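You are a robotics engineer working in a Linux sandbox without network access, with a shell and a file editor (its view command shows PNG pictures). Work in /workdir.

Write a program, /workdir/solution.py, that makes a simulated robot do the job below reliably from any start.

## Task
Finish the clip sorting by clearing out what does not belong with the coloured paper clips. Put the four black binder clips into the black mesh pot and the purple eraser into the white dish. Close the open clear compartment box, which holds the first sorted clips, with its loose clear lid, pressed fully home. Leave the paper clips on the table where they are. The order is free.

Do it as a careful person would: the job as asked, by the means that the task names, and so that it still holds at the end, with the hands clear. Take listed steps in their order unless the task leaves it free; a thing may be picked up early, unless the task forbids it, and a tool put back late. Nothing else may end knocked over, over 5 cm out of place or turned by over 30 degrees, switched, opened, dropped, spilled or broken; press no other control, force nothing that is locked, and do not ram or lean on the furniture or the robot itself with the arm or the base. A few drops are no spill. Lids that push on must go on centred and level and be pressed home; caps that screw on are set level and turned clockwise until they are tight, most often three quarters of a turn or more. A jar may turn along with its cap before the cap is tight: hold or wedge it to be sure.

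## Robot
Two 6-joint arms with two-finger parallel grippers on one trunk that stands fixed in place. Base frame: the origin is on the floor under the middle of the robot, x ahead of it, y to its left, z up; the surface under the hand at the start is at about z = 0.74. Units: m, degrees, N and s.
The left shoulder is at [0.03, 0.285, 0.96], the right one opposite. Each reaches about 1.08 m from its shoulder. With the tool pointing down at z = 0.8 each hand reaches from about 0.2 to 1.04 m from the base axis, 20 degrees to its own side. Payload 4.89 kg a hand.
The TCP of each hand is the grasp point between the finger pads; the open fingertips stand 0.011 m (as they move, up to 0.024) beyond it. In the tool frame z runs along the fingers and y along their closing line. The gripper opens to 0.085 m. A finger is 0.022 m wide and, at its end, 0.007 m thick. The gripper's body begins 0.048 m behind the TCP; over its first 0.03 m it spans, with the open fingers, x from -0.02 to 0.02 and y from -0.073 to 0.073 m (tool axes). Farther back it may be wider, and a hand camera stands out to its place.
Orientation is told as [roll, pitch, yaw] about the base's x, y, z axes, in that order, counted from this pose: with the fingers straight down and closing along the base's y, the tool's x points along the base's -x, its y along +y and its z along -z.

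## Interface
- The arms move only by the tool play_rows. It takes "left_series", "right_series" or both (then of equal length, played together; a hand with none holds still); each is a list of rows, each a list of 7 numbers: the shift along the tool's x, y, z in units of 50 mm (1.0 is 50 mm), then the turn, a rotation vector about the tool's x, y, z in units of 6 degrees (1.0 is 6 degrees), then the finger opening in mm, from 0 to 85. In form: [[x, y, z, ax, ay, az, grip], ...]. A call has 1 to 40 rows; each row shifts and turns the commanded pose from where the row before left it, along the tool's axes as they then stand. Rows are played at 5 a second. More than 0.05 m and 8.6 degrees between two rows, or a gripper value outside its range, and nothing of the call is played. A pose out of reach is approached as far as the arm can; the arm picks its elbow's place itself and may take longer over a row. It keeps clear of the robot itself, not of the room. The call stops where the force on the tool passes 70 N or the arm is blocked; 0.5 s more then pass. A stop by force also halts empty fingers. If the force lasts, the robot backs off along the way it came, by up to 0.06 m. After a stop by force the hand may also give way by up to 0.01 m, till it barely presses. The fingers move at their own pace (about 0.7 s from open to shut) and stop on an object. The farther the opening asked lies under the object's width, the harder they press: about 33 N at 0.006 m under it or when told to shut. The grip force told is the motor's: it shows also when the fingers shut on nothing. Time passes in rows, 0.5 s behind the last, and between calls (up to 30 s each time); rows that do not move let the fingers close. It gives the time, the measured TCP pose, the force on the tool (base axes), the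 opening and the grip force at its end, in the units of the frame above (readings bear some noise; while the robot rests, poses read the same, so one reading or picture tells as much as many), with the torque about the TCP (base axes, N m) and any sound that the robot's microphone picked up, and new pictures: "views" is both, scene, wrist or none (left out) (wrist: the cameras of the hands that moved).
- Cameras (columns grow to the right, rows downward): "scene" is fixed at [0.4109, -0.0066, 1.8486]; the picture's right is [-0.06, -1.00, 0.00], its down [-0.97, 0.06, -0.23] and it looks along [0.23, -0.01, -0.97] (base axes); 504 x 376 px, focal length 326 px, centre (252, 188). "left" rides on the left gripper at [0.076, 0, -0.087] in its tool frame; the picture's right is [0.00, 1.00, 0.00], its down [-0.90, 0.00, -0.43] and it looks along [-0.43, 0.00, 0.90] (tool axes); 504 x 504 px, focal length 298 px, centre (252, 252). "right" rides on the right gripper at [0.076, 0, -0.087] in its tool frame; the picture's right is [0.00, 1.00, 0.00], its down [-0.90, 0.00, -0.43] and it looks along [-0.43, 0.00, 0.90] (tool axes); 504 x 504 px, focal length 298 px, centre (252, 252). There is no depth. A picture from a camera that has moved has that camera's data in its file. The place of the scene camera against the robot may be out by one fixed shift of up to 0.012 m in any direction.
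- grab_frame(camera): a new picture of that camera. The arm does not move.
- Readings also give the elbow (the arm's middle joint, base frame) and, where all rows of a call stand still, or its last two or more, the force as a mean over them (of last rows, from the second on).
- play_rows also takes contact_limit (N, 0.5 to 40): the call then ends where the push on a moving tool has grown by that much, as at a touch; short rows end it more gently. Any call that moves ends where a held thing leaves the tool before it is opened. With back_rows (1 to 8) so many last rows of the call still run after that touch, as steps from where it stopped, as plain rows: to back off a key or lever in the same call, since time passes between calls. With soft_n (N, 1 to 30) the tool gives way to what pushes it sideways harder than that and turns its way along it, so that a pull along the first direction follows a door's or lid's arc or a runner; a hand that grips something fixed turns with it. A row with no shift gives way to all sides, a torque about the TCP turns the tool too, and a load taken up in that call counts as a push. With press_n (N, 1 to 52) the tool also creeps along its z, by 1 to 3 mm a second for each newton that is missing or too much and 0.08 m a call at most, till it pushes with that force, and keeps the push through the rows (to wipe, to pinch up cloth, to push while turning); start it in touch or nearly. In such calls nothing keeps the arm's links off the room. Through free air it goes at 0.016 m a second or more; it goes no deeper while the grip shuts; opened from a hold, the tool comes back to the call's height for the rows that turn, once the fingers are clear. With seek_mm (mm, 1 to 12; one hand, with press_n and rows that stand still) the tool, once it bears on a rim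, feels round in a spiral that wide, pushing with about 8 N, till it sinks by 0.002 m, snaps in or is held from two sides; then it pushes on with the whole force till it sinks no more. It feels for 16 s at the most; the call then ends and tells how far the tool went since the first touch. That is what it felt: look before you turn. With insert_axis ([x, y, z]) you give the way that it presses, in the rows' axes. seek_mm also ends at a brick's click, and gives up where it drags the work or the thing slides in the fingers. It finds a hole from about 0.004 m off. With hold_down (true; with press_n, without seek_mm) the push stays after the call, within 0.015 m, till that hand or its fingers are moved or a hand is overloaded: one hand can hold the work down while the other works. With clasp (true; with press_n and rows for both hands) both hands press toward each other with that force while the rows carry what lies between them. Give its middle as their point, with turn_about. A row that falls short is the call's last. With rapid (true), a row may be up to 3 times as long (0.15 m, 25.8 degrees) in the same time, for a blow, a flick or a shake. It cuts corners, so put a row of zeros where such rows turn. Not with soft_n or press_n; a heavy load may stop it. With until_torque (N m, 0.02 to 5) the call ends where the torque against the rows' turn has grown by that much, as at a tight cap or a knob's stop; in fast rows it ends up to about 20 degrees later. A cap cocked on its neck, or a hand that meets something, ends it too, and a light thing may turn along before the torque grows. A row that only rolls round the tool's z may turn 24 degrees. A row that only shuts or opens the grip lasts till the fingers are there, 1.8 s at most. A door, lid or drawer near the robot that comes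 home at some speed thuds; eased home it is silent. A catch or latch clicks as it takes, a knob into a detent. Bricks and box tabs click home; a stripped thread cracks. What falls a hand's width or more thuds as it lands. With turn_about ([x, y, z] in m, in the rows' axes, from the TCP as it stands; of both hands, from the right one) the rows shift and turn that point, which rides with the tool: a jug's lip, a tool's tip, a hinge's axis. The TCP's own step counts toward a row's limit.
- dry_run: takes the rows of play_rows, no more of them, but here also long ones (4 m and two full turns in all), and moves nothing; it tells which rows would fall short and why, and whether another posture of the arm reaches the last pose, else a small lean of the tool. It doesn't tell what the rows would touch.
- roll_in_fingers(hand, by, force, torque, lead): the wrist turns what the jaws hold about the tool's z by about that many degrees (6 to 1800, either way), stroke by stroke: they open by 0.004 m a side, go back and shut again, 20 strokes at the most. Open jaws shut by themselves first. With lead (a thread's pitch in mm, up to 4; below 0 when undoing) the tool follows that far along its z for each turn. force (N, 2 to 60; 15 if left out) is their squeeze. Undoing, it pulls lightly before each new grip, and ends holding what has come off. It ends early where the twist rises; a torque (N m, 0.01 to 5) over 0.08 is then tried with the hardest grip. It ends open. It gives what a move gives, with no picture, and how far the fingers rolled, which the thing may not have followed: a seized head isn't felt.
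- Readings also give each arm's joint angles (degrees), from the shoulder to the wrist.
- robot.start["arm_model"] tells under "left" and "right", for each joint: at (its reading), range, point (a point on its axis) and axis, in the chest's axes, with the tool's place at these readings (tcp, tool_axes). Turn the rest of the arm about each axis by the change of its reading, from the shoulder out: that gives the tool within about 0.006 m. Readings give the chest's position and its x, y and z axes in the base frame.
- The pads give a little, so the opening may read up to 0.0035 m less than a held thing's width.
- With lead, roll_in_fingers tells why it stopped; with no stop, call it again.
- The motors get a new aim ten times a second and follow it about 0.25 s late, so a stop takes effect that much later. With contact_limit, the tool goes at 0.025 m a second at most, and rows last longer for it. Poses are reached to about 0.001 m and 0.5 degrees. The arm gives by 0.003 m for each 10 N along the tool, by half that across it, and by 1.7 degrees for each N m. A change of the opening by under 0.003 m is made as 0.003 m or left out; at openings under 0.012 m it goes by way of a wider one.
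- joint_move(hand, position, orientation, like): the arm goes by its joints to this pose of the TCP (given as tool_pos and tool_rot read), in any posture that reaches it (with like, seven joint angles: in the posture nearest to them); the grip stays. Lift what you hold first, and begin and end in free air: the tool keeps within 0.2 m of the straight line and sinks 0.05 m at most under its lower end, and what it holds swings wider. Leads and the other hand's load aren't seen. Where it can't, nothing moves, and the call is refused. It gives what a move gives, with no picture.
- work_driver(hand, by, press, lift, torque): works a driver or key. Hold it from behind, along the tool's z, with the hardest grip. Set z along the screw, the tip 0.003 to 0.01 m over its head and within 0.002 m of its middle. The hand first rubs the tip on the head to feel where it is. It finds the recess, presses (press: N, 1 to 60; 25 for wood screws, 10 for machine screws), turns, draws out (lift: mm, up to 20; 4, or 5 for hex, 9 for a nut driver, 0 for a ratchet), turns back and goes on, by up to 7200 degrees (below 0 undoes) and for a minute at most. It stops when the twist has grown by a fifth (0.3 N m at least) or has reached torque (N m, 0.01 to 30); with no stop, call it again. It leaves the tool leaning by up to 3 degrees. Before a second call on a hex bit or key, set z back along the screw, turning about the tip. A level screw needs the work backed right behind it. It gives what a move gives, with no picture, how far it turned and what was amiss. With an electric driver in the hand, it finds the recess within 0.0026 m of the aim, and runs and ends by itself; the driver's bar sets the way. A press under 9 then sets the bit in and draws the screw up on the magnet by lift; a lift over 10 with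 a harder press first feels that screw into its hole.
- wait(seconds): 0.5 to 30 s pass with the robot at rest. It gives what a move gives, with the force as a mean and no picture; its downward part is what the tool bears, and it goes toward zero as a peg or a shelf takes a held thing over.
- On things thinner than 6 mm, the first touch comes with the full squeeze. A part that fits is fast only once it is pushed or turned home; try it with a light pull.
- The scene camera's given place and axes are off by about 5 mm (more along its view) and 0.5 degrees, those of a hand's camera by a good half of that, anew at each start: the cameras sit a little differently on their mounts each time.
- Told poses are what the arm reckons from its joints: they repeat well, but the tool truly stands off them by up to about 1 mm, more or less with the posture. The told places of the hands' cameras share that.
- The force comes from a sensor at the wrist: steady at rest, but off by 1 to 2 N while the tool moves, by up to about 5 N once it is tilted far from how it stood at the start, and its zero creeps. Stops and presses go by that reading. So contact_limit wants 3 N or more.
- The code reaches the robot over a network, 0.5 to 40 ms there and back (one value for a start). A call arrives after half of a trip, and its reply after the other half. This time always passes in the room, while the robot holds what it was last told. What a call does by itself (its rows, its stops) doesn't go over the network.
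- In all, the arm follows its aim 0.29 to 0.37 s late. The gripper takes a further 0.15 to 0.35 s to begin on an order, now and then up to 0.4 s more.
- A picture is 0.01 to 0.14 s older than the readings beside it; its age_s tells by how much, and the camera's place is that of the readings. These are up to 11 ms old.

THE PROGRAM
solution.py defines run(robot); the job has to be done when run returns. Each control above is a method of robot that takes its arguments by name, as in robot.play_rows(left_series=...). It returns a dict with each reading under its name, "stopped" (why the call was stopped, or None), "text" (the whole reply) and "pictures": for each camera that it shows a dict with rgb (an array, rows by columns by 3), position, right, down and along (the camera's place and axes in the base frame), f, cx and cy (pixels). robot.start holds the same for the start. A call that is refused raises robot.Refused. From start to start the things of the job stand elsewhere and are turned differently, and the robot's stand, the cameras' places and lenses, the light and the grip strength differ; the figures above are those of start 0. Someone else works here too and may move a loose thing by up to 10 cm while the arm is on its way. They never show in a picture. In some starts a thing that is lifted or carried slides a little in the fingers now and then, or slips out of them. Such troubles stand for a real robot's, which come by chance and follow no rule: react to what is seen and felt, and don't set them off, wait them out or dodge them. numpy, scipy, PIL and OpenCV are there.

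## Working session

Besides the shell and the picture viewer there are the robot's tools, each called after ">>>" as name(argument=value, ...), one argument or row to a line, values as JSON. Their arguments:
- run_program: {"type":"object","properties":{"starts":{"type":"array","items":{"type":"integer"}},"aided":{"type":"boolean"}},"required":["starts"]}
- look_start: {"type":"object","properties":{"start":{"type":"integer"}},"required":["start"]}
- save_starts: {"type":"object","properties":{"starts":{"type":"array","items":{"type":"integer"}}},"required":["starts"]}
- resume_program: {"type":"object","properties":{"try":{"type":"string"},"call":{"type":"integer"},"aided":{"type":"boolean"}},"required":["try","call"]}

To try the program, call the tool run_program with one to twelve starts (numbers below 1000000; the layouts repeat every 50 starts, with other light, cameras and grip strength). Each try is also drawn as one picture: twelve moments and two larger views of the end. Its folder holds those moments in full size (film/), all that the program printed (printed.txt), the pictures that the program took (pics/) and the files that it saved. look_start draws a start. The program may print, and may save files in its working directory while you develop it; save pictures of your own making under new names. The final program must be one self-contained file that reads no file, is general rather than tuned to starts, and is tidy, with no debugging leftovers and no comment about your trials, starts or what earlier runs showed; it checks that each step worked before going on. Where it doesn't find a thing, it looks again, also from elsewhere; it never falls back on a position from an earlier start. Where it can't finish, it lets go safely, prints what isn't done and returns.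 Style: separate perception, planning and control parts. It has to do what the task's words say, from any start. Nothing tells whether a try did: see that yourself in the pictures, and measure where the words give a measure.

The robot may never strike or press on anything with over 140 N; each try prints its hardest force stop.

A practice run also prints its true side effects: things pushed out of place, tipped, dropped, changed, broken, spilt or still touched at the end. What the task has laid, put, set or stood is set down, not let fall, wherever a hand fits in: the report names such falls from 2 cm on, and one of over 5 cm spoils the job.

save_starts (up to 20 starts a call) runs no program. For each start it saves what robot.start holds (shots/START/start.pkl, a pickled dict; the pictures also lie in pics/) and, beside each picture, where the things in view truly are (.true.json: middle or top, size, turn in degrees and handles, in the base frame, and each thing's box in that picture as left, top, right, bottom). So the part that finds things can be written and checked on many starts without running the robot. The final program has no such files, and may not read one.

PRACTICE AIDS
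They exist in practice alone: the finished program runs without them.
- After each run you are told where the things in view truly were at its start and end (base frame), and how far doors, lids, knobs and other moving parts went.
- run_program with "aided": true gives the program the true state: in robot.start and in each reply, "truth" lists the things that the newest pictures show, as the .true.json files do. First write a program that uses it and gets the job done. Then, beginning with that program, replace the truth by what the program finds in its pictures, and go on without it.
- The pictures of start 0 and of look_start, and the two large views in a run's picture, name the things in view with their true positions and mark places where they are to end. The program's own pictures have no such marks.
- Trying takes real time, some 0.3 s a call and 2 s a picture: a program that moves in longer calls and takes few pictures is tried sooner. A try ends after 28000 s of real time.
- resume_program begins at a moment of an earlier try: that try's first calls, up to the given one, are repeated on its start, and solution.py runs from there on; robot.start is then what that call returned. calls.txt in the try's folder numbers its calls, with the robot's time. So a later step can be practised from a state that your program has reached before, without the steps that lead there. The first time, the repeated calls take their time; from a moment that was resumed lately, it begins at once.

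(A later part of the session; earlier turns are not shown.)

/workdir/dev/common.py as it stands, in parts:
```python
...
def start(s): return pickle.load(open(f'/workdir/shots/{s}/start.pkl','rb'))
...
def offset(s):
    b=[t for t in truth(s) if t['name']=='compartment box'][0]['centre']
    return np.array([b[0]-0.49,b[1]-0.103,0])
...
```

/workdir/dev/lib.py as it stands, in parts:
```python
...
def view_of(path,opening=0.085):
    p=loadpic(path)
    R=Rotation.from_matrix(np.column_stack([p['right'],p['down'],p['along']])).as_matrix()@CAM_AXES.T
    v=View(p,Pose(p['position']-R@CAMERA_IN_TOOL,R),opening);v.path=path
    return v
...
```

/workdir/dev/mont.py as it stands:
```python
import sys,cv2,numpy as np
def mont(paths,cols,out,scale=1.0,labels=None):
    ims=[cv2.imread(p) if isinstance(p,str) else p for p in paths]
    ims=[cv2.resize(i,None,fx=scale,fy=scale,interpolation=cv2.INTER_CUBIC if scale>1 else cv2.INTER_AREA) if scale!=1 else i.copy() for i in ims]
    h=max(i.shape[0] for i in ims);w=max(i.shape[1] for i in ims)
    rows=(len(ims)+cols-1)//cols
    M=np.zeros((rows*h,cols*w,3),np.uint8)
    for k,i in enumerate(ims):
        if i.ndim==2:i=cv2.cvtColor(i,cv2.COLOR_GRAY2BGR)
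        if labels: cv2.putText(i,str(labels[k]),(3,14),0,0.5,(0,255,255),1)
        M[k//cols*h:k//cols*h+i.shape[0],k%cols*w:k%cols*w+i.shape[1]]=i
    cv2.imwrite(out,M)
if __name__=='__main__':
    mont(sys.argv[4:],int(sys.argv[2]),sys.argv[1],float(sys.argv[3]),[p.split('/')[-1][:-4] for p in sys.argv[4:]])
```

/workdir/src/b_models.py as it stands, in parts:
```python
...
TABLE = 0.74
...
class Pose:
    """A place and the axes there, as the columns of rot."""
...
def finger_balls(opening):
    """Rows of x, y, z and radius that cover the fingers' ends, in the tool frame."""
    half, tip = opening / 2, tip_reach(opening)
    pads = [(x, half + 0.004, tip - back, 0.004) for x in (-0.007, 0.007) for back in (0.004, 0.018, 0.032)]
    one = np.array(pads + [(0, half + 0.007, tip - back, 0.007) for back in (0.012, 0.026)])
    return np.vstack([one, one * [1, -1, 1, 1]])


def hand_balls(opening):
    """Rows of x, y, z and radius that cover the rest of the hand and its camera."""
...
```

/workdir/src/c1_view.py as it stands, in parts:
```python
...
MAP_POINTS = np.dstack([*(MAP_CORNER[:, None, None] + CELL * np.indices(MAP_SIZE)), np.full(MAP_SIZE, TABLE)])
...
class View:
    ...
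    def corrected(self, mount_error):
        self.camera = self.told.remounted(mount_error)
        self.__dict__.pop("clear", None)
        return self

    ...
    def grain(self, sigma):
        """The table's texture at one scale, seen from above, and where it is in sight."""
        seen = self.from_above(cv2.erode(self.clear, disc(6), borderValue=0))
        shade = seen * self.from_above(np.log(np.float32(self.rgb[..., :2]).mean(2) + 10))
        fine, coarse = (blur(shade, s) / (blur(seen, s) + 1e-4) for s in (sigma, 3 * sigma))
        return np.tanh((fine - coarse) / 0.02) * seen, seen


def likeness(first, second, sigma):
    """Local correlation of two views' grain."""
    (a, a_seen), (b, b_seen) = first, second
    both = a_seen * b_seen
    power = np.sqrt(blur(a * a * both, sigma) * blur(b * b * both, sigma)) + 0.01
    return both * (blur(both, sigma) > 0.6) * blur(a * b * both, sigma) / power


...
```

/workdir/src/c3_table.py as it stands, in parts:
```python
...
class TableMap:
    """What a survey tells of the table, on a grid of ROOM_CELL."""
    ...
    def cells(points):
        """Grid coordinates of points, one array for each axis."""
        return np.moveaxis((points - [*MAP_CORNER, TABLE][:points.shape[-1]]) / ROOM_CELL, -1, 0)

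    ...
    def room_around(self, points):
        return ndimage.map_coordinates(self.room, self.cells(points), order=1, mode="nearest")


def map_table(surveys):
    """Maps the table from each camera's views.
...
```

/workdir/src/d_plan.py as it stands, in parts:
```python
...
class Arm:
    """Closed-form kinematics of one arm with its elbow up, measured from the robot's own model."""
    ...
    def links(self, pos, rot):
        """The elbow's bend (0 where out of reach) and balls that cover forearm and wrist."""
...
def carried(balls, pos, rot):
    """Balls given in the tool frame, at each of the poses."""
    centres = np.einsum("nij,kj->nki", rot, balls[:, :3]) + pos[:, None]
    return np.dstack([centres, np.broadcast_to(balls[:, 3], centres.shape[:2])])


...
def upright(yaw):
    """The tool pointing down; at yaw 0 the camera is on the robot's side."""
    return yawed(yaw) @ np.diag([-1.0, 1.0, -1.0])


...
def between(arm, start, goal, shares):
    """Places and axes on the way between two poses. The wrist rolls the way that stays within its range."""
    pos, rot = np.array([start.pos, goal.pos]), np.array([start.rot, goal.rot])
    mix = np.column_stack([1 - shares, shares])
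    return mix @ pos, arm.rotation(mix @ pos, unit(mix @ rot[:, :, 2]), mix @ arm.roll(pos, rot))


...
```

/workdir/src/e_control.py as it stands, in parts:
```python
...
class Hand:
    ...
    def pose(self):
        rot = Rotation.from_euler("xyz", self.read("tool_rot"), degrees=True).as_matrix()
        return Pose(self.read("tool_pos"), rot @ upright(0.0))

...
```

```bash
cd /workdir; sed -n '171,420p' runs/010_start0/log.txt | grep -v "truth\|pic " | cut -c1-190 | awk '!/rows1 /' | head -190
```

```text
find_in_hand binder clip 0.93 [0.7591, 0.0034, 0.7921] [-49.6, 7.5, -0.4] slid [-0.4 -0.1 -0.5] [ 0.  -0.8  0.2] 0.1s
plan_path [[0.71, -0.07, 0.89], [0.65, -0.16, 0.89], [0.61, -0.23, 0.88]] 0.1s
  #101 t229.3 l rows18  [0.6071, -0.2255, 0.8831] [0.2, -0.5, -67.7] w0.032 F[0.2, 0.6, -0.3] M[-0.1, 0.04, 0.0]  
find_in_hand binder clip 0.83 [0.6067, -0.2232, 0.8651] [-68.4, 7.8, 0.0] slid [-0.1  0.  -0.3] [0.  0.1 0.2] 0.1s
find_again pot 0.84 [0.6102, -0.232, 0.74] [0.0, 0.0, 0.0] moved [-0.1 -0.   0. ] 0.1s
  #107 t236.7 l rows14 {'contact_limit': 3} [0.6072, -0.2262, 0.8381] [0.2, -0.5, -67.1] w0.032 F[0.0, 0.7, 0.5] M[-0.1, -0.01, 0.02]  
  #108 t238.0 l rows2  [0.6072, -0.2263, 0.8381] [0.2, -0.5, -67.1] w0.0367 F[0.3, 0.5, 0.5] M[-0.08, 0.03, 0.02]  
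  #109 t239.8 l rows6  [0.608, -0.2252, 0.8837] [0.0, 0.2, -67.7] w0.0367 F[0.5, 0.7, 0.0] M[-0.11, 0.04, 0.0]  
plan_transfer binder clip 0.91 [0.8098, 0.2771, 0.7469] [-88.0, 8.0, -0.0] -> side 1.0 w0.032 c0.1/0.1 axis[-0.    0.09 -1.  ] relay None 0.0s
plan_path [[0.67, -0.08, 0.89], [0.75, 0.12, 0.89], [0.81, 0.27, 0.81]] 0.1s
  #110 t248.7 l rows40  [0.8101, 0.2733, 0.8102] [0.1, -4.9, 91.8] w0.0853 F[0.1, 0.1, -0.3] M[-0.01, 0.0, 0.01]  
find_again binder clip 0.97 [0.8095, 0.2768, 0.7469] [-87.7, 8.0, 0.0] moved [-0.3 -0.3  0. ] 0.1s
  #113 t251.1 l rows3  [0.8092, 0.2742, 0.7929] [0.1, -5.0, 92.3] w0.0479 F[0.0, 0.2, 0.3] M[-0.04, -0.01, 0.03]  
  #114 t254.4 l rows13 {'contact_limit': 4.0} [0.8095, 0.2736, 0.7673] [0.1, -4.9, 92.3] w0.0479 F[0.4, 0.5, 0.1] M[-0.06, 0.04, 0.01]  
  #115 t256.5 l rows2  [0.8095, 0.2735, 0.7674] [0.1, -5.0, 92.3] w0.032 F[0.4, 0.6, 0.2] M[-0.08, 0.04, 0.01]  
  #116 t258.4 l rows6  [0.8094, 0.2735, 0.8124] [0.1, -5.0, 92.3] w0.032 F[0.3, 0.3, -0.6] M[-0.04, 0.03, 0.0]  
find_in_hand binder clip 0.97 [0.8095, 0.2768, 0.7923] [-88.1, 7.5, -0.0] slid [-0.1 -0.1 -0.3] [-0.   0.6  0.4] 0.1s
plan_path [[0.75, 0.12, 0.89], [0.67, -0.08, 0.89], [0.62, -0.23, 0.89]] 0.2s
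  #118 t261.8 l rows31  [0.7487, 0.1192, 0.8897] [0.9, -4.7, 80.0] w0.0241 F[0.7, 0.4, -0.2] M[-0.06, 0.1, 0.01] stopped in row 12 (left hand): the held thing left the tool; the commanded po
SETBACK the binder clip slipped from the fingers
plan_path [[0.4, 0.36, 1.22]] 0.1s
  #119 t266.4 l rows19  [0.3997, 0.3598, 1.2198] [0.0, -0.1, 0.3] w0.0853 F[0.3, -0.3, -0.2] M[0.05, 0.03, -0.01]  
  #121 t268.3 l rows6  [0.5601, 0.3189, 1.2194] [0.0, 0.0, -0.2] w0.0853 F[0.2, 0.0, -0.5] M[0.0, 0.01, 0.01]  
  #123 t271.5 l rows11  [0.6497, 0.0706, 1.08] [0.0, 0.3, 0.0] w0.0853 F[-0.1, 0.5, 0.3] M[-0.08, -0.01, 0.0]  
  #125 t274.3 l rows6  [0.8188, 0.0502, 1.081] [0.0, -0.3, 0.1] w0.0853 F[0.6, 0.2, 0.1] M[-0.04, 0.07, -0.01]  
  #127 t275.7 l rows3  [0.8716, 0.0494, 1.0805] [0.0, -14.7, -0.4] w0.0853 F[0.9, -1.0, -0.6] M[0.12, 0.08, 0.06]  
  #129 t281.1 l rows19  [0.7501, 0.0493, 1.099] [0.0, -0.2, 90.2] w0.0853 F[0.0, -0.2, 0.1] M[0.04, 0.0, -0.01]  
  #131 t288.7 l rows34  [0.5698, 0.0792, 0.9807] [-0.1, -0.3, -80.0] w0.0853 F[0.3, 0.1, 0.2] M[-0.01, 0.02, -0.01]  
  #133 t292.6 l rows16  [0.4593, 0.1005, 1.0793] [0.0, -0.3, 0.1] w0.0853 F[0.4, 0.2, -1.0] M[-0.03, 0.03, -0.01]  
plan_path [[0.34, 0.42, 1.2]] 0.1s
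  #135 t296.1 l rows13  [0.3409, 0.4203, 1.2003] [-0.1, -0.1, -0.2] w0.0853 F[0.0, 0.3, -0.2] M[-0.03, -0.04, -0.01]  
plan_path [[0.4, -0.36, 1.22]] 0.1s
  #136 t297.5 r rows3  [0.3993, -0.359, 1.2199] [-0.3, 0.1, 0.1] w0.0853 F[0.6, 0.1, 0.1] M[0.0, 0.08, 0.01]  
  #138 t299.5 r rows6  [0.5597, -0.321, 1.2203] [0.1, -0.2, 0.1] w0.0853 F[0.1, -0.2, 0.4] M[0.02, 0.02, 0.0]  
  #140 t302.4 r rows11  [0.6508, -0.0696, 1.0804] [0.1, 0.0, 0.1] w0.0853 F[0.5, -0.4, 0.8] M[0.05, 0.07, 0.0]  
  #142 t304.4 r rows6  [0.8198, -0.0517, 1.0791] [0.2, -0.2, -0.4] w0.0853 F[0.0, -0.4, 0.2] M[0.02, 0.0, 0.0]  
  #144 t305.7 r rows3  [0.8697, -0.0498, 1.0802] [0.0, -14.6, 0.0] w0.0853 F[0.8, 0.2, 0.8] M[-0.04, 0.13, -0.02]  
  #146 t310.3 r rows19  [0.75, -0.05, 1.1003] [0.1, -0.3, -89.7] w0.0853 F[0.4, -0.2, 0.5] M[0.04, 0.06, 0.0]  
  #148 t317.9 r rows34  [0.57, -0.0796, 0.9801] [0.1, -0.4, 79.5] w0.0853 F[0.5, -0.6, 0.6] M[0.09, 0.06, 0.01]  
  #150 t321.8 r rows16  [0.4604, -0.0998, 1.0797] [-0.1, -0.3, 0.6] w0.0853 F[0.3, 0.1, 0.4] M[-0.01, 0.05, 0.01]  
STOCK 27s 
    pot 0.87 [0.6105, -0.2333, 0.74] [0.0, 0.0, 0.0] 
    dish 0.86 [0.9949, -0.2694, 0.74] [0.0, 0.0, 0.0] 
    box 0.81 [0.4912, 0.1001, 0.74] [90.1, 0.0, 0.0] 
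    eraser 0.93 [1.0035, 0.2138, 0.746] [-163.6, 0.0, 0.0] 
    binder clip 0.89 [0.7456, 0.0713, 0.7469] [-108.1, 8.0, 0.0] 
    alike [([0.97, 0.36], np.float64(0.65))] in dish False
plan_transfer binder clip 0.89 [0.7456, 0.0713, 0.7469] [-108.1, 8.0, 0.0] -> side -1.0 w0.032 c0.0/0.0 axis[ 0.  0. -1.] relay None 0.1s
plan_path [[0.74, 0.07, 0.81]] 0.1s
  #152 t356.9 r rows22  [0.7443, 0.0665, 0.8093] [-0.3, -0.1, -108.3] w0.0853 F[0.1, 0.0, 1.1] M[-0.02, 0.01, 0.02]  
find_again binder clip 0.95 [0.7453, 0.0701, 0.7469] [-107.5, 8.0, 0.0] moved [-0.3 -1.2  0. ] 0.1s
  #155 t359.3 r rows3  [0.7441, 0.0687, 0.7924] [0.1, 0.0, -107.8] w0.0483 F[0.7, -0.6, 0.7] M[0.09, 0.09, 0.02]  
  #158 t364.6 r rows14 {'contact_limit': 4.0} [0.7443, 0.0686, 0.7664] [0.1, 0.0, -107.8] w0.0483 F[0.6, -0.4, 0.7] M[0.04, 0.09, 0.01]  
  #159 t366.7 r rows2  [0.7444, 0.0686, 0.7665] [0.1, 0.0, -107.8] w0.032 F[0.3, -0.6, 0.6] M[0.09, 0.06, 0.03]  
  #160 t368.6 r rows6  [0.7443, 0.0687, 0.811] [0.1, 0.0, -107.8] w0.032 F[0.1, -0.2, 0.1] M[0.02, 0.02, -0.01]  
find_in_hand binder clip 0.93 [0.7448, 0.0693, 0.7919] [-107.8, 7.2, -0.0] slid [-1.  -0.2 -0.4] [ 0.  -0.8  0.2] 0.1s
plan_path [[0.71, -0.02, 0.89], [0.65, -0.14, 0.89], [0.62, -0.23, 0.88]] 0.1s
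  #162 t373.7 r rows20  [0.6155, -0.227, 0.8846] [-0.1, 0.1, -127.2] w0.032 F[0.4, -0.1, 0.0] M[0.01, 0.07, 0.01]  
find_in_hand binder clip 0.71 [0.6182, -0.2238, 0.8652] [-126.9, 8.2, -0.2] slid [3.4 0.  0.3] [-0.   0.9 -0.3] 0.1s
find_again pot 0.84 [0.6105, -0.2337, 0.74] [0.0, 0.0, 0.0] moved [ 0.  -0.4  0. ] 0.1s
  #167 t380.1 r rows14 {'contact_limit': 3} [0.6135, -0.2296, 0.8371] [-0.1, 0.1, -127.7] w0.032 F[0.2, 0.2, 0.5] M[-0.04, 0.02, 0.03]  
  #168 t381.4 r rows2  [0.6134, -0.2296, 0.8372] [-0.1, 0.1, -127.7] w0.0367 F[0.5, 0.2, 1.0] M[-0.04, 0.07, 0.03]  
  #169 t383.2 r rows6  [0.613, -0.2297, 0.8845] [-0.1, 0.1, -127.7] w0.0367 F[0.0, -0.3, 0.1] M[0.04, 0.0, 0.0]  
plan_transfer eraser 0.00 [0.74, 0.16, 0.746] [-178.6, 0.0, 0.0] -> side -1.0 w0.022 c0.1/0.5 axis[ 0.17  0.   -0.98] relay None 0.3s
plan_transfer eraser 0.93 [1.0035, 0.2138, 0.746] [-163.6, 0.0, 0.0] -> side 1.0 w0.022 c1.8/5.3 axis[ 0.55  0.16 -0.82] relay [0.74 0.16] 0.8s
plan_path [[0.34, -0.42, 1.2]] 0.1s
  #170 t390.7 r rows29  [0.3407, -0.4198, 1.2009] [-0.1, -0.1, 0.2] w0.0853 F[0.4, -0.1, 0.5] M[0.01, 0.07, 0.01]  
plan_path [[0.54, 0.36, 0.98], [0.8, 0.27, 0.98], [1.0, 0.21, 0.81]] 0.1s
  #171 t399.6 l rows40  [0.7984, 0.2758, 0.9788] [2.1, 34.5, -159.6] w0.0853 F[0.8, -1.7, -0.8] M[0.17, 0.02, 0.19]  
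  #172 t402.5 l rows11  [0.9949, 0.2138, 0.8104] [0.1, 34.9, -163.2] w0.0853 F[1.5, -2.0, -0.5] M[0.22, 0.09, 0.24]  
find_again eraser 0.95 [1.0008, 0.2139, 0.746] [-164.1, 0.0, 0.0] moved [-2.7  0.1  0. ] 0.1s
  #175 t405.4 l rows3  [0.9935, 0.2116, 0.7944] [0.2, 34.9, -164.2] w0.0381 F[1.6, -1.6, -1.1] M[0.2, 0.07, 0.22]  
  #177 t409.6 l rows13 {'contact_limit': 4.0} [0.9937, 0.2116, 0.7679] [-0.4, 35.1, -164.5] w0.0381 F[1.6, -2.2, -0.6] M[0.24, 0.09, 0.27]  
  #178 t411.1 l rows2  [0.9937, 0.2116, 0.7681] [-0.4, 35.1, -164.5] w0.0221 F[1.7, -2.0, -0.2] M[0.24, 0.07, 0.25]  
  #179 t413.0 l rows6  [0.9935, 0.2117, 0.8121] [-0.4, 35.0, -164.5] w0.0221 F[1.7, -1.8, -1.5] M[0.23, 0.08, 0.2]  
find_in_hand eraser 0.64 [1.0013, 0.2146, 0.7908] [-164.2, 0.6, -0.1] slid [ 1.1 -0.4 -0. ] [0.  0.7 0.2] 0.1s
plan_path [[0.73, 0.16, 0.81]] 0.1s
  #181 t417.0 l rows15  [0.7323, 0.159, 0.8127] [-0.5, 35.1, -179.3] w0.0221 F[1.8, -2.7, -1.3] M[0.29, 0.09, 0.29]  
  #182 t420.4 l rows15 {'contact_limit': 4.0} [0.7324, 0.1585, 0.7683] [-0.5, 35.1, -179.3] w0.0221 F[1.7, -1.7, 0.5] M[0.17, 0.14, 0.2] stopped in row 14 (left hand): the force on the tool 
  #183 t421.9 l rows2  [0.7324, 0.1585, 0.7683] [-0.5, 35.1, -179.3] w0.034 F[1.6, -1.7, -0.3] M[0.17, 0.12, 0.22]  
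  #184 t423.8 l rows6  [0.7319, 0.1595, 0.8136] [-0.5, 35.1, -179.3] w0.034 F[1.7, -2.6, -0.6] M[0.27, 0.13, 0.25]  
plan_transfer eraser 0.00 [0.7407, 0.1594, 0.746] [-179.0, 0.0, 0.0] -> side -1.0 w0.022 c0.1/0.5 axis[ 0.17  0.   -0.98] relay None 0.3s
plan_path [[0.34, 0.42, 1.2]] 0.1s
  #185 t432.9 l rows40  [0.3484, 0.415, 1.1888] [0.1, -0.8, -5.1] w0.0853 F[0.5, 0.1, -0.3] M[0.0, 0.07, 0.0]  
  #186 t434.4 l rows4  [0.3395, 0.4216, 1.1979] [0.0, -0.2, -0.1] w0.0853 F[0.1, -0.2, -0.6] M[0.04, 0.01, 0.0]  
plan_path [[0.74, 0.16, 0.81]] 0.1s
  #187 t440.9 r rows28  [0.7387, 0.1591, 0.8124] [-0.1, -10.1, 0.9] w0.0853 F[0.2, -0.4, 0.2] M[0.04, 0.04, 0.02]  
find_again eraser 0.90 [0.7421, 0.1575, 0.746] [-179.0, 0.0, 0.0] moved [ 1.4 -1.9  0. ] 0.1s
  #190 t443.8 r rows3  [0.7394, 0.1574, 0.7938] [0.0, -9.6, 1.4] w0.0384 F[0.6, 0.2, 0.0] M[-0.05, 0.1, 0.02]  
  #192 t448.0 r rows13 {'contact_limit': 4.0} [0.7393, 0.1573, 0.7692] [-0.1, -10.1, 0.9] w0.0384 F[0.8, 0.4, 0.6] M[-0.07, 0.14, 0.0]  
  #193 t450.4 r rows2  [0.7393, 0.1572, 0.7693] [-0.1, -10.1, 0.9] w0.0221 F[1.0, 0.3, 0.6] M[-0.04, 0.18, 0.0]  
  #194 t452.3 r rows6  [0.7392, 0.1571, 0.8144] [0.0, -10.1, 0.9] w0.0221 F[0.9, 0.0, -0.3] M[-0.01, 0.16, -0.02]  
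find_in_hand eraser 0.62 [0.7419, 0.1568, 0.7908] [-178.9, -1.0, -0.1] slid [ 0.1 -0.5  0.4] [-0.  1. -0.] 0.1s
plan_path [[0.81, 0.03, 0.81], [0.92, -0.14, 0.81], [0.99, -0.27, 0.82]] 0.1s
  #196 t458.6 r rows27  [0.9906, -0.2666, 0.8213] [-0.1, -14.8, -22.5] w0.0221 F[0.5, 0.0, -0.3] M[-0.02, 0.08, 0.0]  
find_in_hand eraser 0.29 [0.9961, -0.2714, 0.7997] [158.0, 3.3, 0.1] slid [-1.7 -0.8  0.5] [-0.   0.5 -0.3] 0.1s
find_again dish 0.99 [0.9955, -0.2714, 0.74] [0.0, 0.0, 0.0] moved [ 0.6 -2.   0. ] 0.0s
  #199 t461.0 r rows3  [0.991, -0.2687, 0.8044] [0.5, -15.1, -22.7] w0.0221 F[0.8, -0.4, -0.3] M[0.04, 0.13, 0.01]  
  #202 t465.7 r rows13 {'contact_limit': 3} [0.9918, -0.2689, 0.7856] [-0.1, -14.8, -22.5] w0.0221 F[1.1, 0.1, 1.5] M[-0.03, 0.18, 0.0] stopped in row 11 (right hand): the force on the tool 
  #203 t467.2 r rows2  [0.9917, -0.269, 0.7855] [-0.1, -14.8, -22.5] w0.0279 F[0.7, -0.2, 0.6] M[0.03, 0.12, 0.01]  
  #204 t468.9 r rows5  [0.9907, -0.2687, 0.8235] [0.1, -15.4, -22.5] w0.0279 F[0.8, -0.1, 0.2] M[0.01, 0.13, -0.02]  
  #206 t471.9 r rows2  [0.9918, -0.2694, 0.8234] [-0.1, -14.9, -22.5] w0.0853 F[0.5, -0.3, -0.2] M[0.02, 0.08, 0.0]  
plan_path [[0.34, -0.42, 1.2]] 0.1s
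  #208 t478.2 r rows27  [0.3412, -0.4229, 1.2014] [-0.1, 0.1, 0.4] w0.0853 F[0.3, -0.1, 0.3] M[0.01, 0.06, 0.0]  
plan_path [[0.4, 0.36, 1.22]] 0.1s
  #209 t479.9 l rows4  [0.4004, 0.3591, 1.2198] [-0.1, 0.0, -0.1] w0.0853 F[0.1, 0.5, -0.3] M[-0.07, 0.0, 0.0]  
  #211 t481.8 l rows6  [0.5601, 0.3207, 1.2202] [0.2, -0.1, -0.2] w0.0853 F[0.1, 0.3, -0.3] M[-0.05, 0.0, 0.01]  
  #213 t484.4 l rows9  [0.5801, 0.0997, 1.0804] [-0.1, -0.1, 0.0] w0.0853 F[0.3, -0.1, 0.1] M[0.02, 0.04, 0.0]  
  #215 t486.3 l rows6  [0.7504, 0.0807, 1.0785] [-0.1, 0.3, 0.4] w0.0853 F[0.5, -0.2, 0.0] M[0.03, 0.06, 0.01]  
  #217 t487.9 l rows4  [0.7997, 0.0797, 1.0807] [0.0, -15.1, -0.2] w0.0853 F[0.5, -1.0, 0.2] M[0.13, 0.07, 0.07]  
  #219 t492.4 l rows19  [0.6801, 0.08, 1.1003] [-0.1, -0.1, 90.1] w0.0853 F[0.6, 0.1, -0.1] M[0.01, 0.07, 0.0]  
  #221 t500.0 l rows34  [0.5006, 0.1107, 0.9799] [0.1, -0.1, -79.9] w0.0853 F[0.6, 0.0, 0.2] M[0.02, 0.07, 0.01]  
  #223 t503.9 l rows16  [0.3901, 0.1293, 1.0801] [-0.1, -0.1, -0.1] w0.0853 F[0.5, 0.1, -0.1] M[0.02, 0.04, 0.0]  
plan_path [[0.34, 0.42, 1.2]] 0.1s
  #225 t507.0 l rows11  [0.3407, 0.4205, 1.2015] [0.2, 0.4, -0.2] w0.0853 F[0.4, 0.1, -0.6] M[-0.01, 0.04, -0.01]  
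plan_path [[0.4, -0.36, 1.22]] 0.1s
  #226 t508.6 r rows4  [0.4007, -0.3594, 1.2199] [0.0, 0.3, -0.1] w0.0853 F[0.0, -0.3, 0.4] M[0.02, 0.0, 0.0]  
  #228 t510.5 r rows6  [0.5599, -0.321, 1.221] [0.3, -0.4, 0.1] w0.0853 F[-0.1, -0.1, 0.3] M[-0.01, -0.01, 0.0]  
  #230 t513.1 r rows9  [0.5809, -0.1004, 1.0792] [0.0, 0.2, 0.0] w0.0853 F[0.5, -0.5, 0.2] M[0.05, 0.08, 0.01]  
  #232 t515.0 r rows6  [0.7495, -0.0809, 1.0804] [-0.1, -0.1, -0.4] w0.0853 F[0.3, -0.2, 0.1] M[0.0, 0.05, -0.01]  
  #234 t516.4 r rows3  [0.8001, -0.0796, 1.08] [-0.1, -14.9, 0.0] w0.0853 F[0.5, -0.4, 0.5] M[0.01, 0.09, 0.0]  
  #236 t520.9 r rows19  [0.6803, -0.0806, 1.0994] [0.2, -0.1, -89.8] w0.0853 F[0.8, -0.4, 0.4] M[0.05, 0.11, -0.01]  
  #238 t528.5 r rows34  [0.4996, -0.1096, 0.9807] [0.2, -0.2, 80.0] w0.0853 F[1.1, 0.0, 0.5] M[-0.02, 0.17, 0.01]  
  #240 t532.4 r rows16  [0.3897, -0.1299, 1.0805] [0.0, -0.3, 0.2] w0.0853 F[0.5, -0.4, 0.1] M[0.05, 0.07, 0.0]  
STOCK 24s 
    pot 0.86 [0.611, -0.2337, 0.74] [0.0, 0.0, 0.0] 
    dish 0.98 [0.9951, -0.2704, 0.74] [0.0, 0.0, 0.0] 
    box 0.70 [0.4914, 0.0999, 0.74] [89.9, 0.0, 0.0] 
    alike [([0.97, 0.36], np.float64(0.65))] in dish True
plan_path [[0.34, -0.42, 1.2]] 0.1s
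  #242 t562.7 r rows11  [0.34, -0.42, 1.2004] [-0.1, 0.2, -0.2] w0.0853 F[0.3, -0.3, 0.0] M[0.01, 0.05, 0.0]  
```

```bash
cd /workdir; cat dev/lib.py dev/common.py | head -80; cat runs/010_start0/calls.txt | head -5; python3 - <<'E'
import json
t=json.load(open('shots/0/pics/000_scene.true.json')) if __import__('os').path.exists('shots/0/pics/000_scene.true.json') else None
import glob
print(glob.glob('shots/0/**/*',recursive=True))
for f in glob.glob('shots/0/**/*scene*.true.json',recursive=True):
    for t in json.load(open(f)) if isinstance(json.load(open(f)),list) else json.load(open(f))['things']:
        print({k:v for k,v in t.items() if k not in('box',)})
E
```

```text
import sys,glob,time; sys.path.insert(0,'/workdir/dev')
from common import *
from mont import mont
exec(''.join(open(f).read() for f in sorted(glob.glob('/workdir/src/*.py')) if f.split('/')[-1][0] in 'abcd'))
CAM_AXES=Rotation.from_matrix(np.column_stack([[0,1,0],[-0.902,0,-0.432],[-0.432,0,0.902]])).as_matrix()
def view_of(path,opening=0.085):
    p=loadpic(path)
    R=Rotation.from_matrix(np.column_stack([p['right'],p['down'],p['along']])).as_matrix()@CAM_AXES.T
    v=View(p,Pose(p['position']-R@CAMERA_IN_TOOL,R),opening);v.path=path
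    return v
def thing_of(t):
    c=np.array(t['centre']);y=np.radians(t.get('yaw',0));n=t['name']
    if n=='binder clip':
        y+=np.pi/2;return Thing(CLIP,CLIP.lying(c[:2]-0.016*np.array([np.cos(y),np.sin(y)]),y))
    sh={'eraser':ERASER,'pen pot':POT,'weighing dish':DISH,'compartment box':BOX,'box lid':LID}.get(n)
    if sh is BOX: c=c+0.003*np.array([np.cos(y),np.sin(y),0])
    return Thing(sh,sh.lying(c[:2],y)) if sh else None
def true_things(s):
    T=[x for x in map(thing_of,truth(s%50)) if x]
    if not any(t.shape is LID for t in T): T.append(Thing(LID,LID.lying(np.array([0.54,-0.06])+offset(s%50)[:2],np.pi/2)))
    return T
def draw(v,things,k=2):
    im=cv2.resize(v.rgb[...,::-1],None,fx=k,fy=k,interpolation=cv2.INTER_CUBIC)
    for t in things:
        for c in t.shape.cues:
            uv=((v.camera.project(t.pose.apply(c.points))+0.5)*k-0.5)*8
            if c.solid: cv2.polylines(im,[cv2.convexHull(np.int32(uv))],True,(0,255,0),1,cv2.LINE_AA,3)
            else: cv2.polylines(im,list(np.int32(uv).reshape(-1,2,2)),False,(255,0,0),1,cv2.LINE_AA,3)
    return im
def zoom(v,t,r=0.07,n=400,others=(),bare=False):
    c=t.points.mean(0);uv=v.camera.project(c);h=v.camera.scale(c)*r;k=n/(2*h)
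    im=cv2.warpAffine(v.rgb,np.array([[1/k,0,uv[0]-h],[0,1/k,uv[1]-h]]),(n,n),flags=cv2.INTER_CUBIC|cv2.WARP_INVERSE_MAP)[...,::-1].copy()
    for q in (() if bare else (t,*others)):
        for c in q.shape.cues:
            p=(v.camera.project(q.pose.apply(c.points))-uv+h)*k*8
            if c.solid: cv2.polylines(im,[cv2.convexHull(np.int32(p))],True,(0,255,0),1,cv2.LINE_AA,3)
            else: cv2.polylines(im,list(np.int32(p).reshape(-1,2,2)),False,(255,0,0),1,cv2.LINE_AA,3)
    return im
def u8(a,k=255): return (np.asarray(a)*k).clip(0,255).astype(np.uint8)
import json,pickle,numpy as np,cv2,os
def start(s): return pickle.load(open(f'/workdir/shots/{s}/start.pkl','rb'))
def truth(s):
    th={}
    for c in ('scene','left','right'):
        for t in json.load(open(f'/workdir/shots/{s}/pics/000_{c}.true.json'))['things']:
            th[(t['name'],tuple(t['centre']))]=t
    return list(th.values())
def offset(s):
    b=[t for t in truth(s) if t['name']=='compartment box'][0]['centre']
    return np.array([b[0]-0.49,b[1]-0.103,0])
def proj(p,P):
    d=np.asarray(P,float)-p['position']
    z=d@p['along']
    return np.stack([p['cx']+p['f']*(d@p['right'])/z,p['cy']+p['f']*(d@p['down'])/z],-1)
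def ray(p,uv):
    uv=np.asarray(uv,float)
    return p['along']+((uv[...,0:1]-p['cx'])*p['right']+(uv[...,1:2]-p['cy'])*p['down'])/p['f']
def ortho(p,x0,x1,y0,y1,res,z=0.74):
    xs=np.arange(x1,x0,-res);ys=np.arange(y1,y0,-res)
    X,Y=np.meshgrid(xs,ys,indexing='ij')
    uv=proj(p,np.stack([X,Y,np.full_like(X,z)],-1)).astype(np.float32)-0.5
    return cv2.remap(p['rgb'],uv[...,0],uv[...,1],cv2.INTER_CUBIC)
def loadpic(path):
    p={k:(np.array(v) if isinstance(v,list) else v) for k,v in json.load(open(path[:-4]+'.json')).items()}
    p['rgb']=cv2.imread(path)[...,::-1].copy()
    return p
1 4.1 s play_rows
2 7.4 s play_rows
3 7.5 s grab_frame
4 9.4 s play_rows
5 9.4 s grab_frame
['shots/0/start.pkl', 'shots/0/pics', 'shots/0/pics/000_scene.png', 'shots/0/pics/000_left.json', 'shots/0/pics/000_left.png', 'shots/0/pics/000_scene.json', 'shots/0/pics/000_scene.true.json', 'shots/0/pics/000_right.true.json', 'shots/0/pics/000_right.png', 'shots/0/pics/000_left.true.json', 'shots/0/pics/000_right.json']
{'name': 'compartment box', 'centre': [0.49, 0.103, 0.75], 'size': [0.099, 0.055, 0.021], 'yaw': -90.0, 'tilt': 0, 'foot_top_z': [0.74, 0.761]}
{'name': 'binder clip', 'centre': [0.849, -0.104, 0.748], 'size': [0.032, 0.053, 0.017], 'yaw': -92.0, 'tilt': 0, 'foot_top_z': [0.74, 0.757]}
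{'name': 'pen pot', 'centre': [0.61, -0.233, 0.789], 'size': [0.08, 0.08, 0.098], 'yaw': 86.0, 'tilt': 0, 'foot_top_z': [0.74, 0.838]}
{'name': 'binder clip', 'centre': [0.769, -0.009, 0.748], 'size': [0.032, 0.053, 0.017], 'yaw': -139.0, 'tilt': 0, 'foot_top_z': [0.74, 0.757]}
{'name': 'binder clip', 'centre': [0.81, 0.26, 0.748], 'size': [0.032, 0.053, 0.017], 'yaw': -178.0, 'tilt': 0, 'foot_top_z': [0.74, 0.757]}
{'name': 'binder clip', 'centre': [0.662, 0.024, 0.748], 'size': [0.032, 0.053, 0.017], 'yaw': -162.0, 'tilt': 0, 'foot_top_z': [0.74, 0.757]}
{'name': 'eraser', 'centre': [1.001, 0.213, 0.746], 'size': [0.062, 0.022, 0.012], 'yaw': -164.0, 'tilt': 0, 'foot_top_z': [0.74, 0.752]}
{'name': 'weighing dish', 'centre': [0.994, -0.27, 0.752], 'size': [0.078, 0.076, 0.025], 'yaw': -13.0, 'tilt': 0, 'foot_top_z': [0.74, 0.765]}
{'name': 'tare key', 'centre': [0.718, -0.325, 0.757], 'handles': [[0.718, -0.325, 0.759]], 'moves': 'slides', 'axis': [0.0, 0.0, -1.0], 'now': -0.0, 'shut_open': [0.0, 0.002]}
{'name': 'power key', 'centre': [0.718, -0.245, 0.757], 'handles': [[0.718, -0.245, 0.759]], 'moves': 'slides', 'axis': [0.0, 0.0, -1.0], 'now': -0.0, 'shut_open': [0.0, 0.002]}
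{'name': 'counting scale', 'centre': [0.76, -0.285, 0.751], 'size': [0.11, 0.12, 0.022], 'yaw': -90.0, 'tilt': 0, 'foot_top_z': [0.74, 0.761]}
{'name': 'paper clip', 'centre': [0.503, 0.13, 0.743], 'size': [0.028, 0.008, 0.001], 'yaw': -90.0, 'tilt': 0, 'foot_top_z': [0.742, 0.743]}
{'name': 'paper clip', 'centre': [0.477, 0.131, 0.743], 'size': [0.028, 0.008, 0.001], 'yaw': -90.0, 'tilt': 0, 'foot_top_z': [0.742, 0.743]}
{'name': 'paper clip', 'centre': [0.503, 0.069, 0.743], 'size': [0.028, 0.008, 0.001], 'yaw': -90.0, 'tilt': 0, 'foot_top_z': [0.742, 0.743]}
{'name': 'paper clip', 'centre': [0.477, 0.069, 0.743], 'size': [0.028, 0.008, 0.001], 'yaw': -90.0, 'tilt': 0, 'foot_top_z': [0.742, 0.743]}
{'name': 'pick-up magnet', 'centre': [0.75, -0.51, 0.77], 'size': [0.024, 0.024, 0.06], 'yaw': -90.0, 'tilt': 0, 'foot_top_z': [0.74, 0.8]}
```

```bash
cd /workdir; cat > dev/wall.py <<'E'
from lib import *
from scipy.spatial import cKDTree
def quad(a,b,c,d):
    a,b,c,d=map(np.array,(a,b,c,d));u=np.linspace(0,1,60)[:,None,None];v=np.linspace(0,1,60)[None,:,None]
    return ((a*(1-u)+b*u)*(1-v)+(d*(1-u)+c*u)*v).reshape(-1,3)
WALL=cKDTree(np.vstack([quad((0.73,0.405,0.74),(0.96,0.365,0.74),(0.966,0.40,1.16),(0.738,0.44,1.16)),quad((0.959,0.34,0.74),(1.287,0.265,0.74),(1.29,0.30,1.155),(0.966,0.375,1.155)),quad((0.83,-0.518,0.74),(1.24,-0.518,0.74),(1.24,-0.515,1.13),(0.83,-0.515,1.13)),quad((0.83,-0.518,0.74),(0.83,-0.76,0.74),(0.83,-0.76,1.13),(0.83,-0.515,1.13))]))
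def allballs(arm,pos,rot,opening=0.085):
    return np.concatenate([arm.links(pos,rot)[1],carried(hand_balls(opening),pos,rot),carried(finger_balls(opening),pos,rot)],1)
def wall_gaps(arm,pos,rot,off,opening=0.085):
    b=allballs(arm,pos,rot,opening)
    return WALL.query(b[...,:3]-off)[0]-b[...,3]
def arms_of(s):
    d=start(s%50);return [Arm(d['arm_model'][k],np.array(d['chest position'])) for k in('left','right')]
def pose_of(p,r): return Pose(np.array(p,float),Rotation.from_euler('xyz',r,degrees=True).as_matrix()@upright(0.0))
E
cat > dev/t15.py <<'E'
from wall import *
import re,ast
run=sys.argv[1];s=int(run.split('start')[1]);arms=arms_of(s);off=offset(s%50)
room,bare,err=pickle.load(open(run+'/map.pkl','rb'));tm=TableMap(room.astype(np.float32),bare)
last={}
for l in open(run+'/log.txt'):
    m=re.match(r"  #(\d+) t\S+ (\w) rows\d+ (?:\{.*?\})? (\[.*?\]) (\[.*?\])",l)
    if not m: continue
    a=arms[m[2]=='r'];p=pose_of(ast.literal_eval(m[3]),ast.literal_eval(m[4]))
    if m[2] in last:
        pos,rot=between(a,last[m[2]],p,np.linspace(0,1,30))
        g=wall_gaps(a,pos,rot,off);b=allballs(a,pos,rot);r=tm.room_around(b[...,:3])-b[...,3]
        if g.min()<0.07:
            i,k=np.unravel_index(g.argmin(),g.shape);print(m[1],m[2],'gap %.3f ball %d at'%(g.min(),k),b[i,k].round(2),'share',i,'map %.3f / min %.3f'%(r[i,k],r.min()))
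    last[m[2]]=p
E
python3 dev/t15.py runs/010_start0; echo; python3 dev/t15.py runs/010_start3
```

```text
110 l gap -0.015 ball 3 at [0.72 0.4  1.05 0.05] share 29 map 0.041 / min 0.041
111 l gap -0.015 ball 3 at [0.72 0.4  1.05 0.05] share 29 map 0.041 / min 0.041
113 l gap -0.016 ball 3 at [0.72 0.4  1.03 0.05] share 29 map 0.042 / min 0.041
114 l gap -0.018 ball 3 at [0.72 0.4  1.01 0.05] share 29 map 0.042 / min 0.042
115 l gap -0.018 ball 3 at [0.72 0.4  1.01 0.05] share 0 map 0.042 / min 0.042
116 l gap -0.018 ball 3 at [0.72 0.4  1.01 0.05] share 1 map 0.042 / min 0.042
118 l gap -0.014 ball 3 at [0.72 0.4  1.05 0.05] share 0 map 0.042 / min 0.042
171 l gap 0.066 ball 16 at [0.68 0.36 1.15 0.03] share 22 map 0.110 / min 0.078
172 l gap 0.028 ball 3 at [0.72 0.35 1.02 0.05] share 18 map 0.062 / min 0.025
173 l gap 0.032 ball 3 at [0.8  0.33 0.96 0.05] share 0 map 0.025 / min 0.025
175 l gap 0.030 ball 3 at [0.8  0.33 0.94 0.05] share 29 map 0.025 / min 0.025
176 l gap 0.030 ball 3 at [0.8  0.33 0.94 0.05] share 0 map 0.025 / min 0.025
177 l gap 0.030 ball 3 at [0.8  0.33 0.91 0.05] share 29 map 0.027 / min 0.026
178 l gap 0.030 ball 3 at [0.8  0.33 0.91 0.05] share 0 map 0.027 / min 0.027
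179 l gap 0.030 ball 3 at [0.8  0.33 0.91 0.05] share 0 map 0.027 / min 0.026
181 l gap 0.033 ball 3 at [0.8  0.33 0.96 0.05] share 0 map 0.026 / min 0.026
208 r gap 0.065 ball 3 at [ 0.8  -0.4   1.06  0.05] share 2 map 0.096 / min 0.085

116 l gap 0.019 ball 3 at [0.75 0.36 1.04 0.05] share 29 map 0.039 / min 0.039
117 l gap 0.018 ball 3 at [0.74 0.36 1.04 0.05] share 29 map 0.041 / min 0.039
119 l gap 0.017 ball 3 at [0.74 0.36 1.02 0.05] share 28 map 0.041 / min 0.041
120 l gap 0.017 ball 3 at [0.74 0.36 1.02 0.05] share 29 map 0.041 / min 0.041
121 l gap 0.013 ball 3 at [0.74 0.36 0.99 0.05] share 29 map 0.040 / min 0.040
122 l gap 0.013 ball 3 at [0.74 0.36 0.99 0.05] share 0 map 0.040 / min 0.040
123 l gap 0.013 ball 3 at [0.74 0.36 1.   0.05] share 0 map 0.040 / min 0.040
125 l gap 0.017 ball 3 at [0.74 0.36 1.04 0.05] share 0 map 0.040 / min 0.040
201 l gap 0.063 ball 29 at [0.74 0.36 1.01 0.  ] share 29 map 0.088 / min 0.084
202 l gap -0.001 ball 29 at [0.93 0.38 0.82 0.  ] share 29 map -0.010 / min -0.010
203 l gap -0.001 ball 29 at [0.93 0.38 0.82 0.  ] share 0 map -0.010 / min -0.014
205 l gap -0.002 ball 29 at [0.93 0.38 0.87 0.  ] share 9 map -0.014 / min -0.015
207 l gap 0.005 ball 29 at [0.93 0.38 0.97 0.  ] share 0 map -0.015 / min -0.015
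310 l gap 0.057 ball 29 at [0.78 0.35 0.95 0.  ] share 29 map 0.063 / min 0.063
311 l gap -0.019 ball 16 at [0.96 0.35 0.94 0.03] share 29 map 0.000 / min -0.032
313 l gap -0.019 ball 16 at [0.96 0.35 0.94 0.03] share 0 map 0.000 / min -0.032
314 l gap -0.037 ball 13 at [0.98 0.35 0.88 0.04] share 27 map -0.024 / min -0.095
316 l gap -0.036 ball 14 at [0.97 0.36 0.91 0.04] share 1 map -0.023 / min -0.098
317 l gap -0.031 ball 14 at [0.97 0.36 0.89 0.04] share 29 map -0.027 / min -0.098
318 l gap -0.031 ball 14 at [0.97 0.36 0.89 0.04] share 29 map -0.026 / min -0.097
319 l gap -0.031 ball 14 at [0.97 0.36 0.89 0.04] share 0 map -0.026 / min -0.097
320 l gap -0.029 ball 5 at [0.9  0.37 0.94 0.05] share 29 map -0.037 / min -0.097
321 l gap -0.029 ball 5 at [0.9  0.37 0.94 0.05] share 0 map -0.037 / min -0.097
322 l gap -0.033 ball 14 at [0.97 0.36 0.91 0.04] share 29 map -0.026 / min -0.097
323 l gap -0.035 ball 13 at [0.96 0.36 0.91 0.04] share 2 map -0.016 / min -0.097
391 l gap 0.054 ball 3 at [0.69 0.34 1.13 0.05] share 22 map 0.090 / min 0.054
394 l gap 0.061 ball 3 at [0.84 0.3  1.03 0.05] share 29 map 0.042 / min 0.042
395 l gap 0.061 ball 3 at [0.84 0.3  1.03 0.05] share 0 map 0.042 / min 0.042
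397 l gap 0.058 ball 3 at [0.84 0.3  1.01 0.05] share 29 map 0.041 / min 0.041
398 l gap 0.055 ball 3 at [0.84 0.3  1.   0.05] share 29 map 0.038 / min 0.038
399 l gap 0.055 ball 3 at [0.84 0.3  1.   0.05] share 0 map 0.038 / min 0.038
400 l gap 0.055 ball 3 at [0.84 0.3  0.98 0.05] share 29 map 0.040 / min 0.040
401 l gap 0.054 ball 3 at [0.84 0.3  0.98 0.05] share 29 map 0.040 / min 0.040
402 l gap 0.054 ball 3 at [0.84 0.3  0.98 0.05] share 0 map 0.040 / min 0.040
403 l gap 0.054 ball 3 at [0.84 0.3  0.98 0.05] share 0 map 0.040 / min 0.040
404 l gap 0.043 ball 3 at [0.71 0.35 1.13 0.05] share 7 map 0.075 / min 0.035
```

```bash
cd /workdir; cat dev/t13.py | head -30; cat dev/t7.py; ls runs/010_start0/pics | head -30
```

```text
from t7 import *
ims=[]
for s in STARTS:
  V=calibrated(s);t0=time.time();M=map_table([V[:6],V[6:]]);off=offset(s)
  a=cv2.applyColorMap(u8(M.tops/0.46),cv2.COLORMAP_TURBO);b=np.dstack([u8(M.bare/0.08),u8(M.bare>0,120),u8(M.top_seen,120)])
  for im in (a,b):
    im=cv2.resize(im,None,fx=3,fy=3,interpolation=cv2.INTER_NEAREST)
    for l in (((0.73,0.405),(0.96,0.365)),((0.959,0.34),(1.287,0.265)),((0.83,-0.518),(1.24,-0.518)),((0.83,-0.518),(0.83,-0.76))):
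        c=TableMap.cells(np.array(l)+off[:2]).T[:,::-1]*3+1;cv2.polylines(im,[np.int32(c)],False,(255,255,255),1)
    ims.append(im[::-1,::-1][:330].copy())
print(time.time()-t0)
mont(ims,4,'/workdir/view/h.png',1)
from lib import *
STARTS=(0,3,6,9,12,18,20,26)
def calibrated(s,fresh=False):
  V=[]
  for side in('left','right'):
    W=[view_of(f) for f in sorted(glob.glob(f'/workdir/runs/009_start{s}/pics/0*_{side}.png'))[1:]]
    c=f'/tmp/cal9_{s}{side}.npy'
    if fresh or not os.path.exists(c):
        t=time.time();e=mount_error(W);np.save(c,e);print(s,side,(e[:3]*1000).round(1),np.degrees(e[3:]).round(2),'%.0fs'%(time.time()-t),end=' | ')
    V+=[w.corrected(np.load(c)) for w in W]
  return V
def err(f,t): return f'{np.int32(((f.xy-t.xy)*1000).round(0))} {np.degrees(angle_between(f.pose.rot,t.pose.rot))*(len(f.shape.yaws)>1):.0f}'
if __name__=='__main__':
 for s in STARTS:
  V=calibrated(s,True);T=true_things(s);print()
  for W in (V[:6],V[6:]):
    o=[]
    for t in T:
        if t.shape in(BOX,LID,POT,DISH) and showing(W,t.shape,t.pose):
            f=best_at(t.shape,t.xy,[np.arctan2(t.pose.rot[1,0],t.pose.rot[0,0])],W);o.append(f'{t.shape.name} {f.score:.2f} {((f.xy-t.xy)*1000).round(1)}')
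    print('    ',' | '.join(o))
000_left.json
000_left.png
000_right.json
000_right.png
000_scene.json
000_scene.png
004_left.json
004_left.png
006_left.json
006_left.png
008_left.json
008_left.png
011_left.json
011_left.png
013_left.json
013_left.png
016_left.json
016_left.png
019_left.json
019_left.png
021_left.json
021_left.png
025_right.json
025_right.png
027_right.json
027_right.png
030_right.json
030_right.png
032_right.json
032_right.png
```

```bash
cd /workdir; cat > dev/t16.py <<'E'
from wall import *
def survey_views(run,n=0):
    err=pickle.load(open(run+'/map.pkl','rb'))[2]
    return [[view_of(f).corrected(e) for f in sorted(glob.glob(f'{run}/pics/*_{side}.png'))[1:9]] for side,e in zip(('left','right'),err)]
def raw_tops(surveys):
    points = MAP_POINTS[::5, ::5]
    tops = np.full(points.shape[:2], np.inf)
    shares = np.linspace(0, 1, 80)[:, None, None];seen_=np.zeros(tops.shape)
    for views in surveys:
        grains = [view.grain(1.0) for view in views]
        agreed = np.zeros((len(views), *tops.shape), bool)
        for i, j in combinations(range(len(views)), 2):
            if np.linalg.norm(views[i].camera.pose.pos - views[j].camera.pose.pos) > 0.1:
                agreed[[i, j]] |= ndimage.binary_opening(likeness(grains[i], grains[j], 7)[::5, ::5] > 0.5, iterations=2)
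        for view, sure in zip(views, agreed):
            rays = (points[sure] * (1 - shares) + view.camera.pose.pos * shares).reshape(-1, 3)
            np.minimum.at(tops, tuple(np.int32(TableMap.cells(rays[:, :2]).round())), rays[:, 2] - TABLE)
            seen_+=sure
    return tops,seen_
def show(tops,off,k=5):
    im=cv2.resize(cv2.applyColorMap(u8(tops.clip(0,1)/0.46),cv2.COLORMAP_TURBO),None,fx=k,fy=k,interpolation=cv2.INTER_NEAREST)
    for l in (((0.73,0.405),(0.96,0.365)),((0.738,0.44),(0.966,0.40)),((0.959,0.34),(1.287,0.265)),((0.83,-0.518),(1.24,-0.518)),((0.83,-0.518),(0.83,-0.76))):
        c=TableMap.cells(np.array(l)+off[:2]).T[:,::-1]*k+k//2;cv2.polylines(im,[np.int32(c)],False,(255,255,255),1)
    return im[::-1,::-1][:110*k].copy()
if __name__=='__main__':
  ims=[]
  for run in sys.argv[1:]:
    S=survey_views(run);off=offset(int(run.split('start')[1])%50)
    t,sn=raw_tops(S);M=map_table(S)
    ims+=[show(t,off,4),show((M.room<0).sum(2)*0.01,off,4)]
  mont(ims,2,'view/h.png',1)
  mont([v.rgb[...,::-1] for v in S[0]],4,'view/g.png',0.7)
E
python3 dev/t16.py runs/010_start3 runs/010_start0
```

```text
(no output)
```

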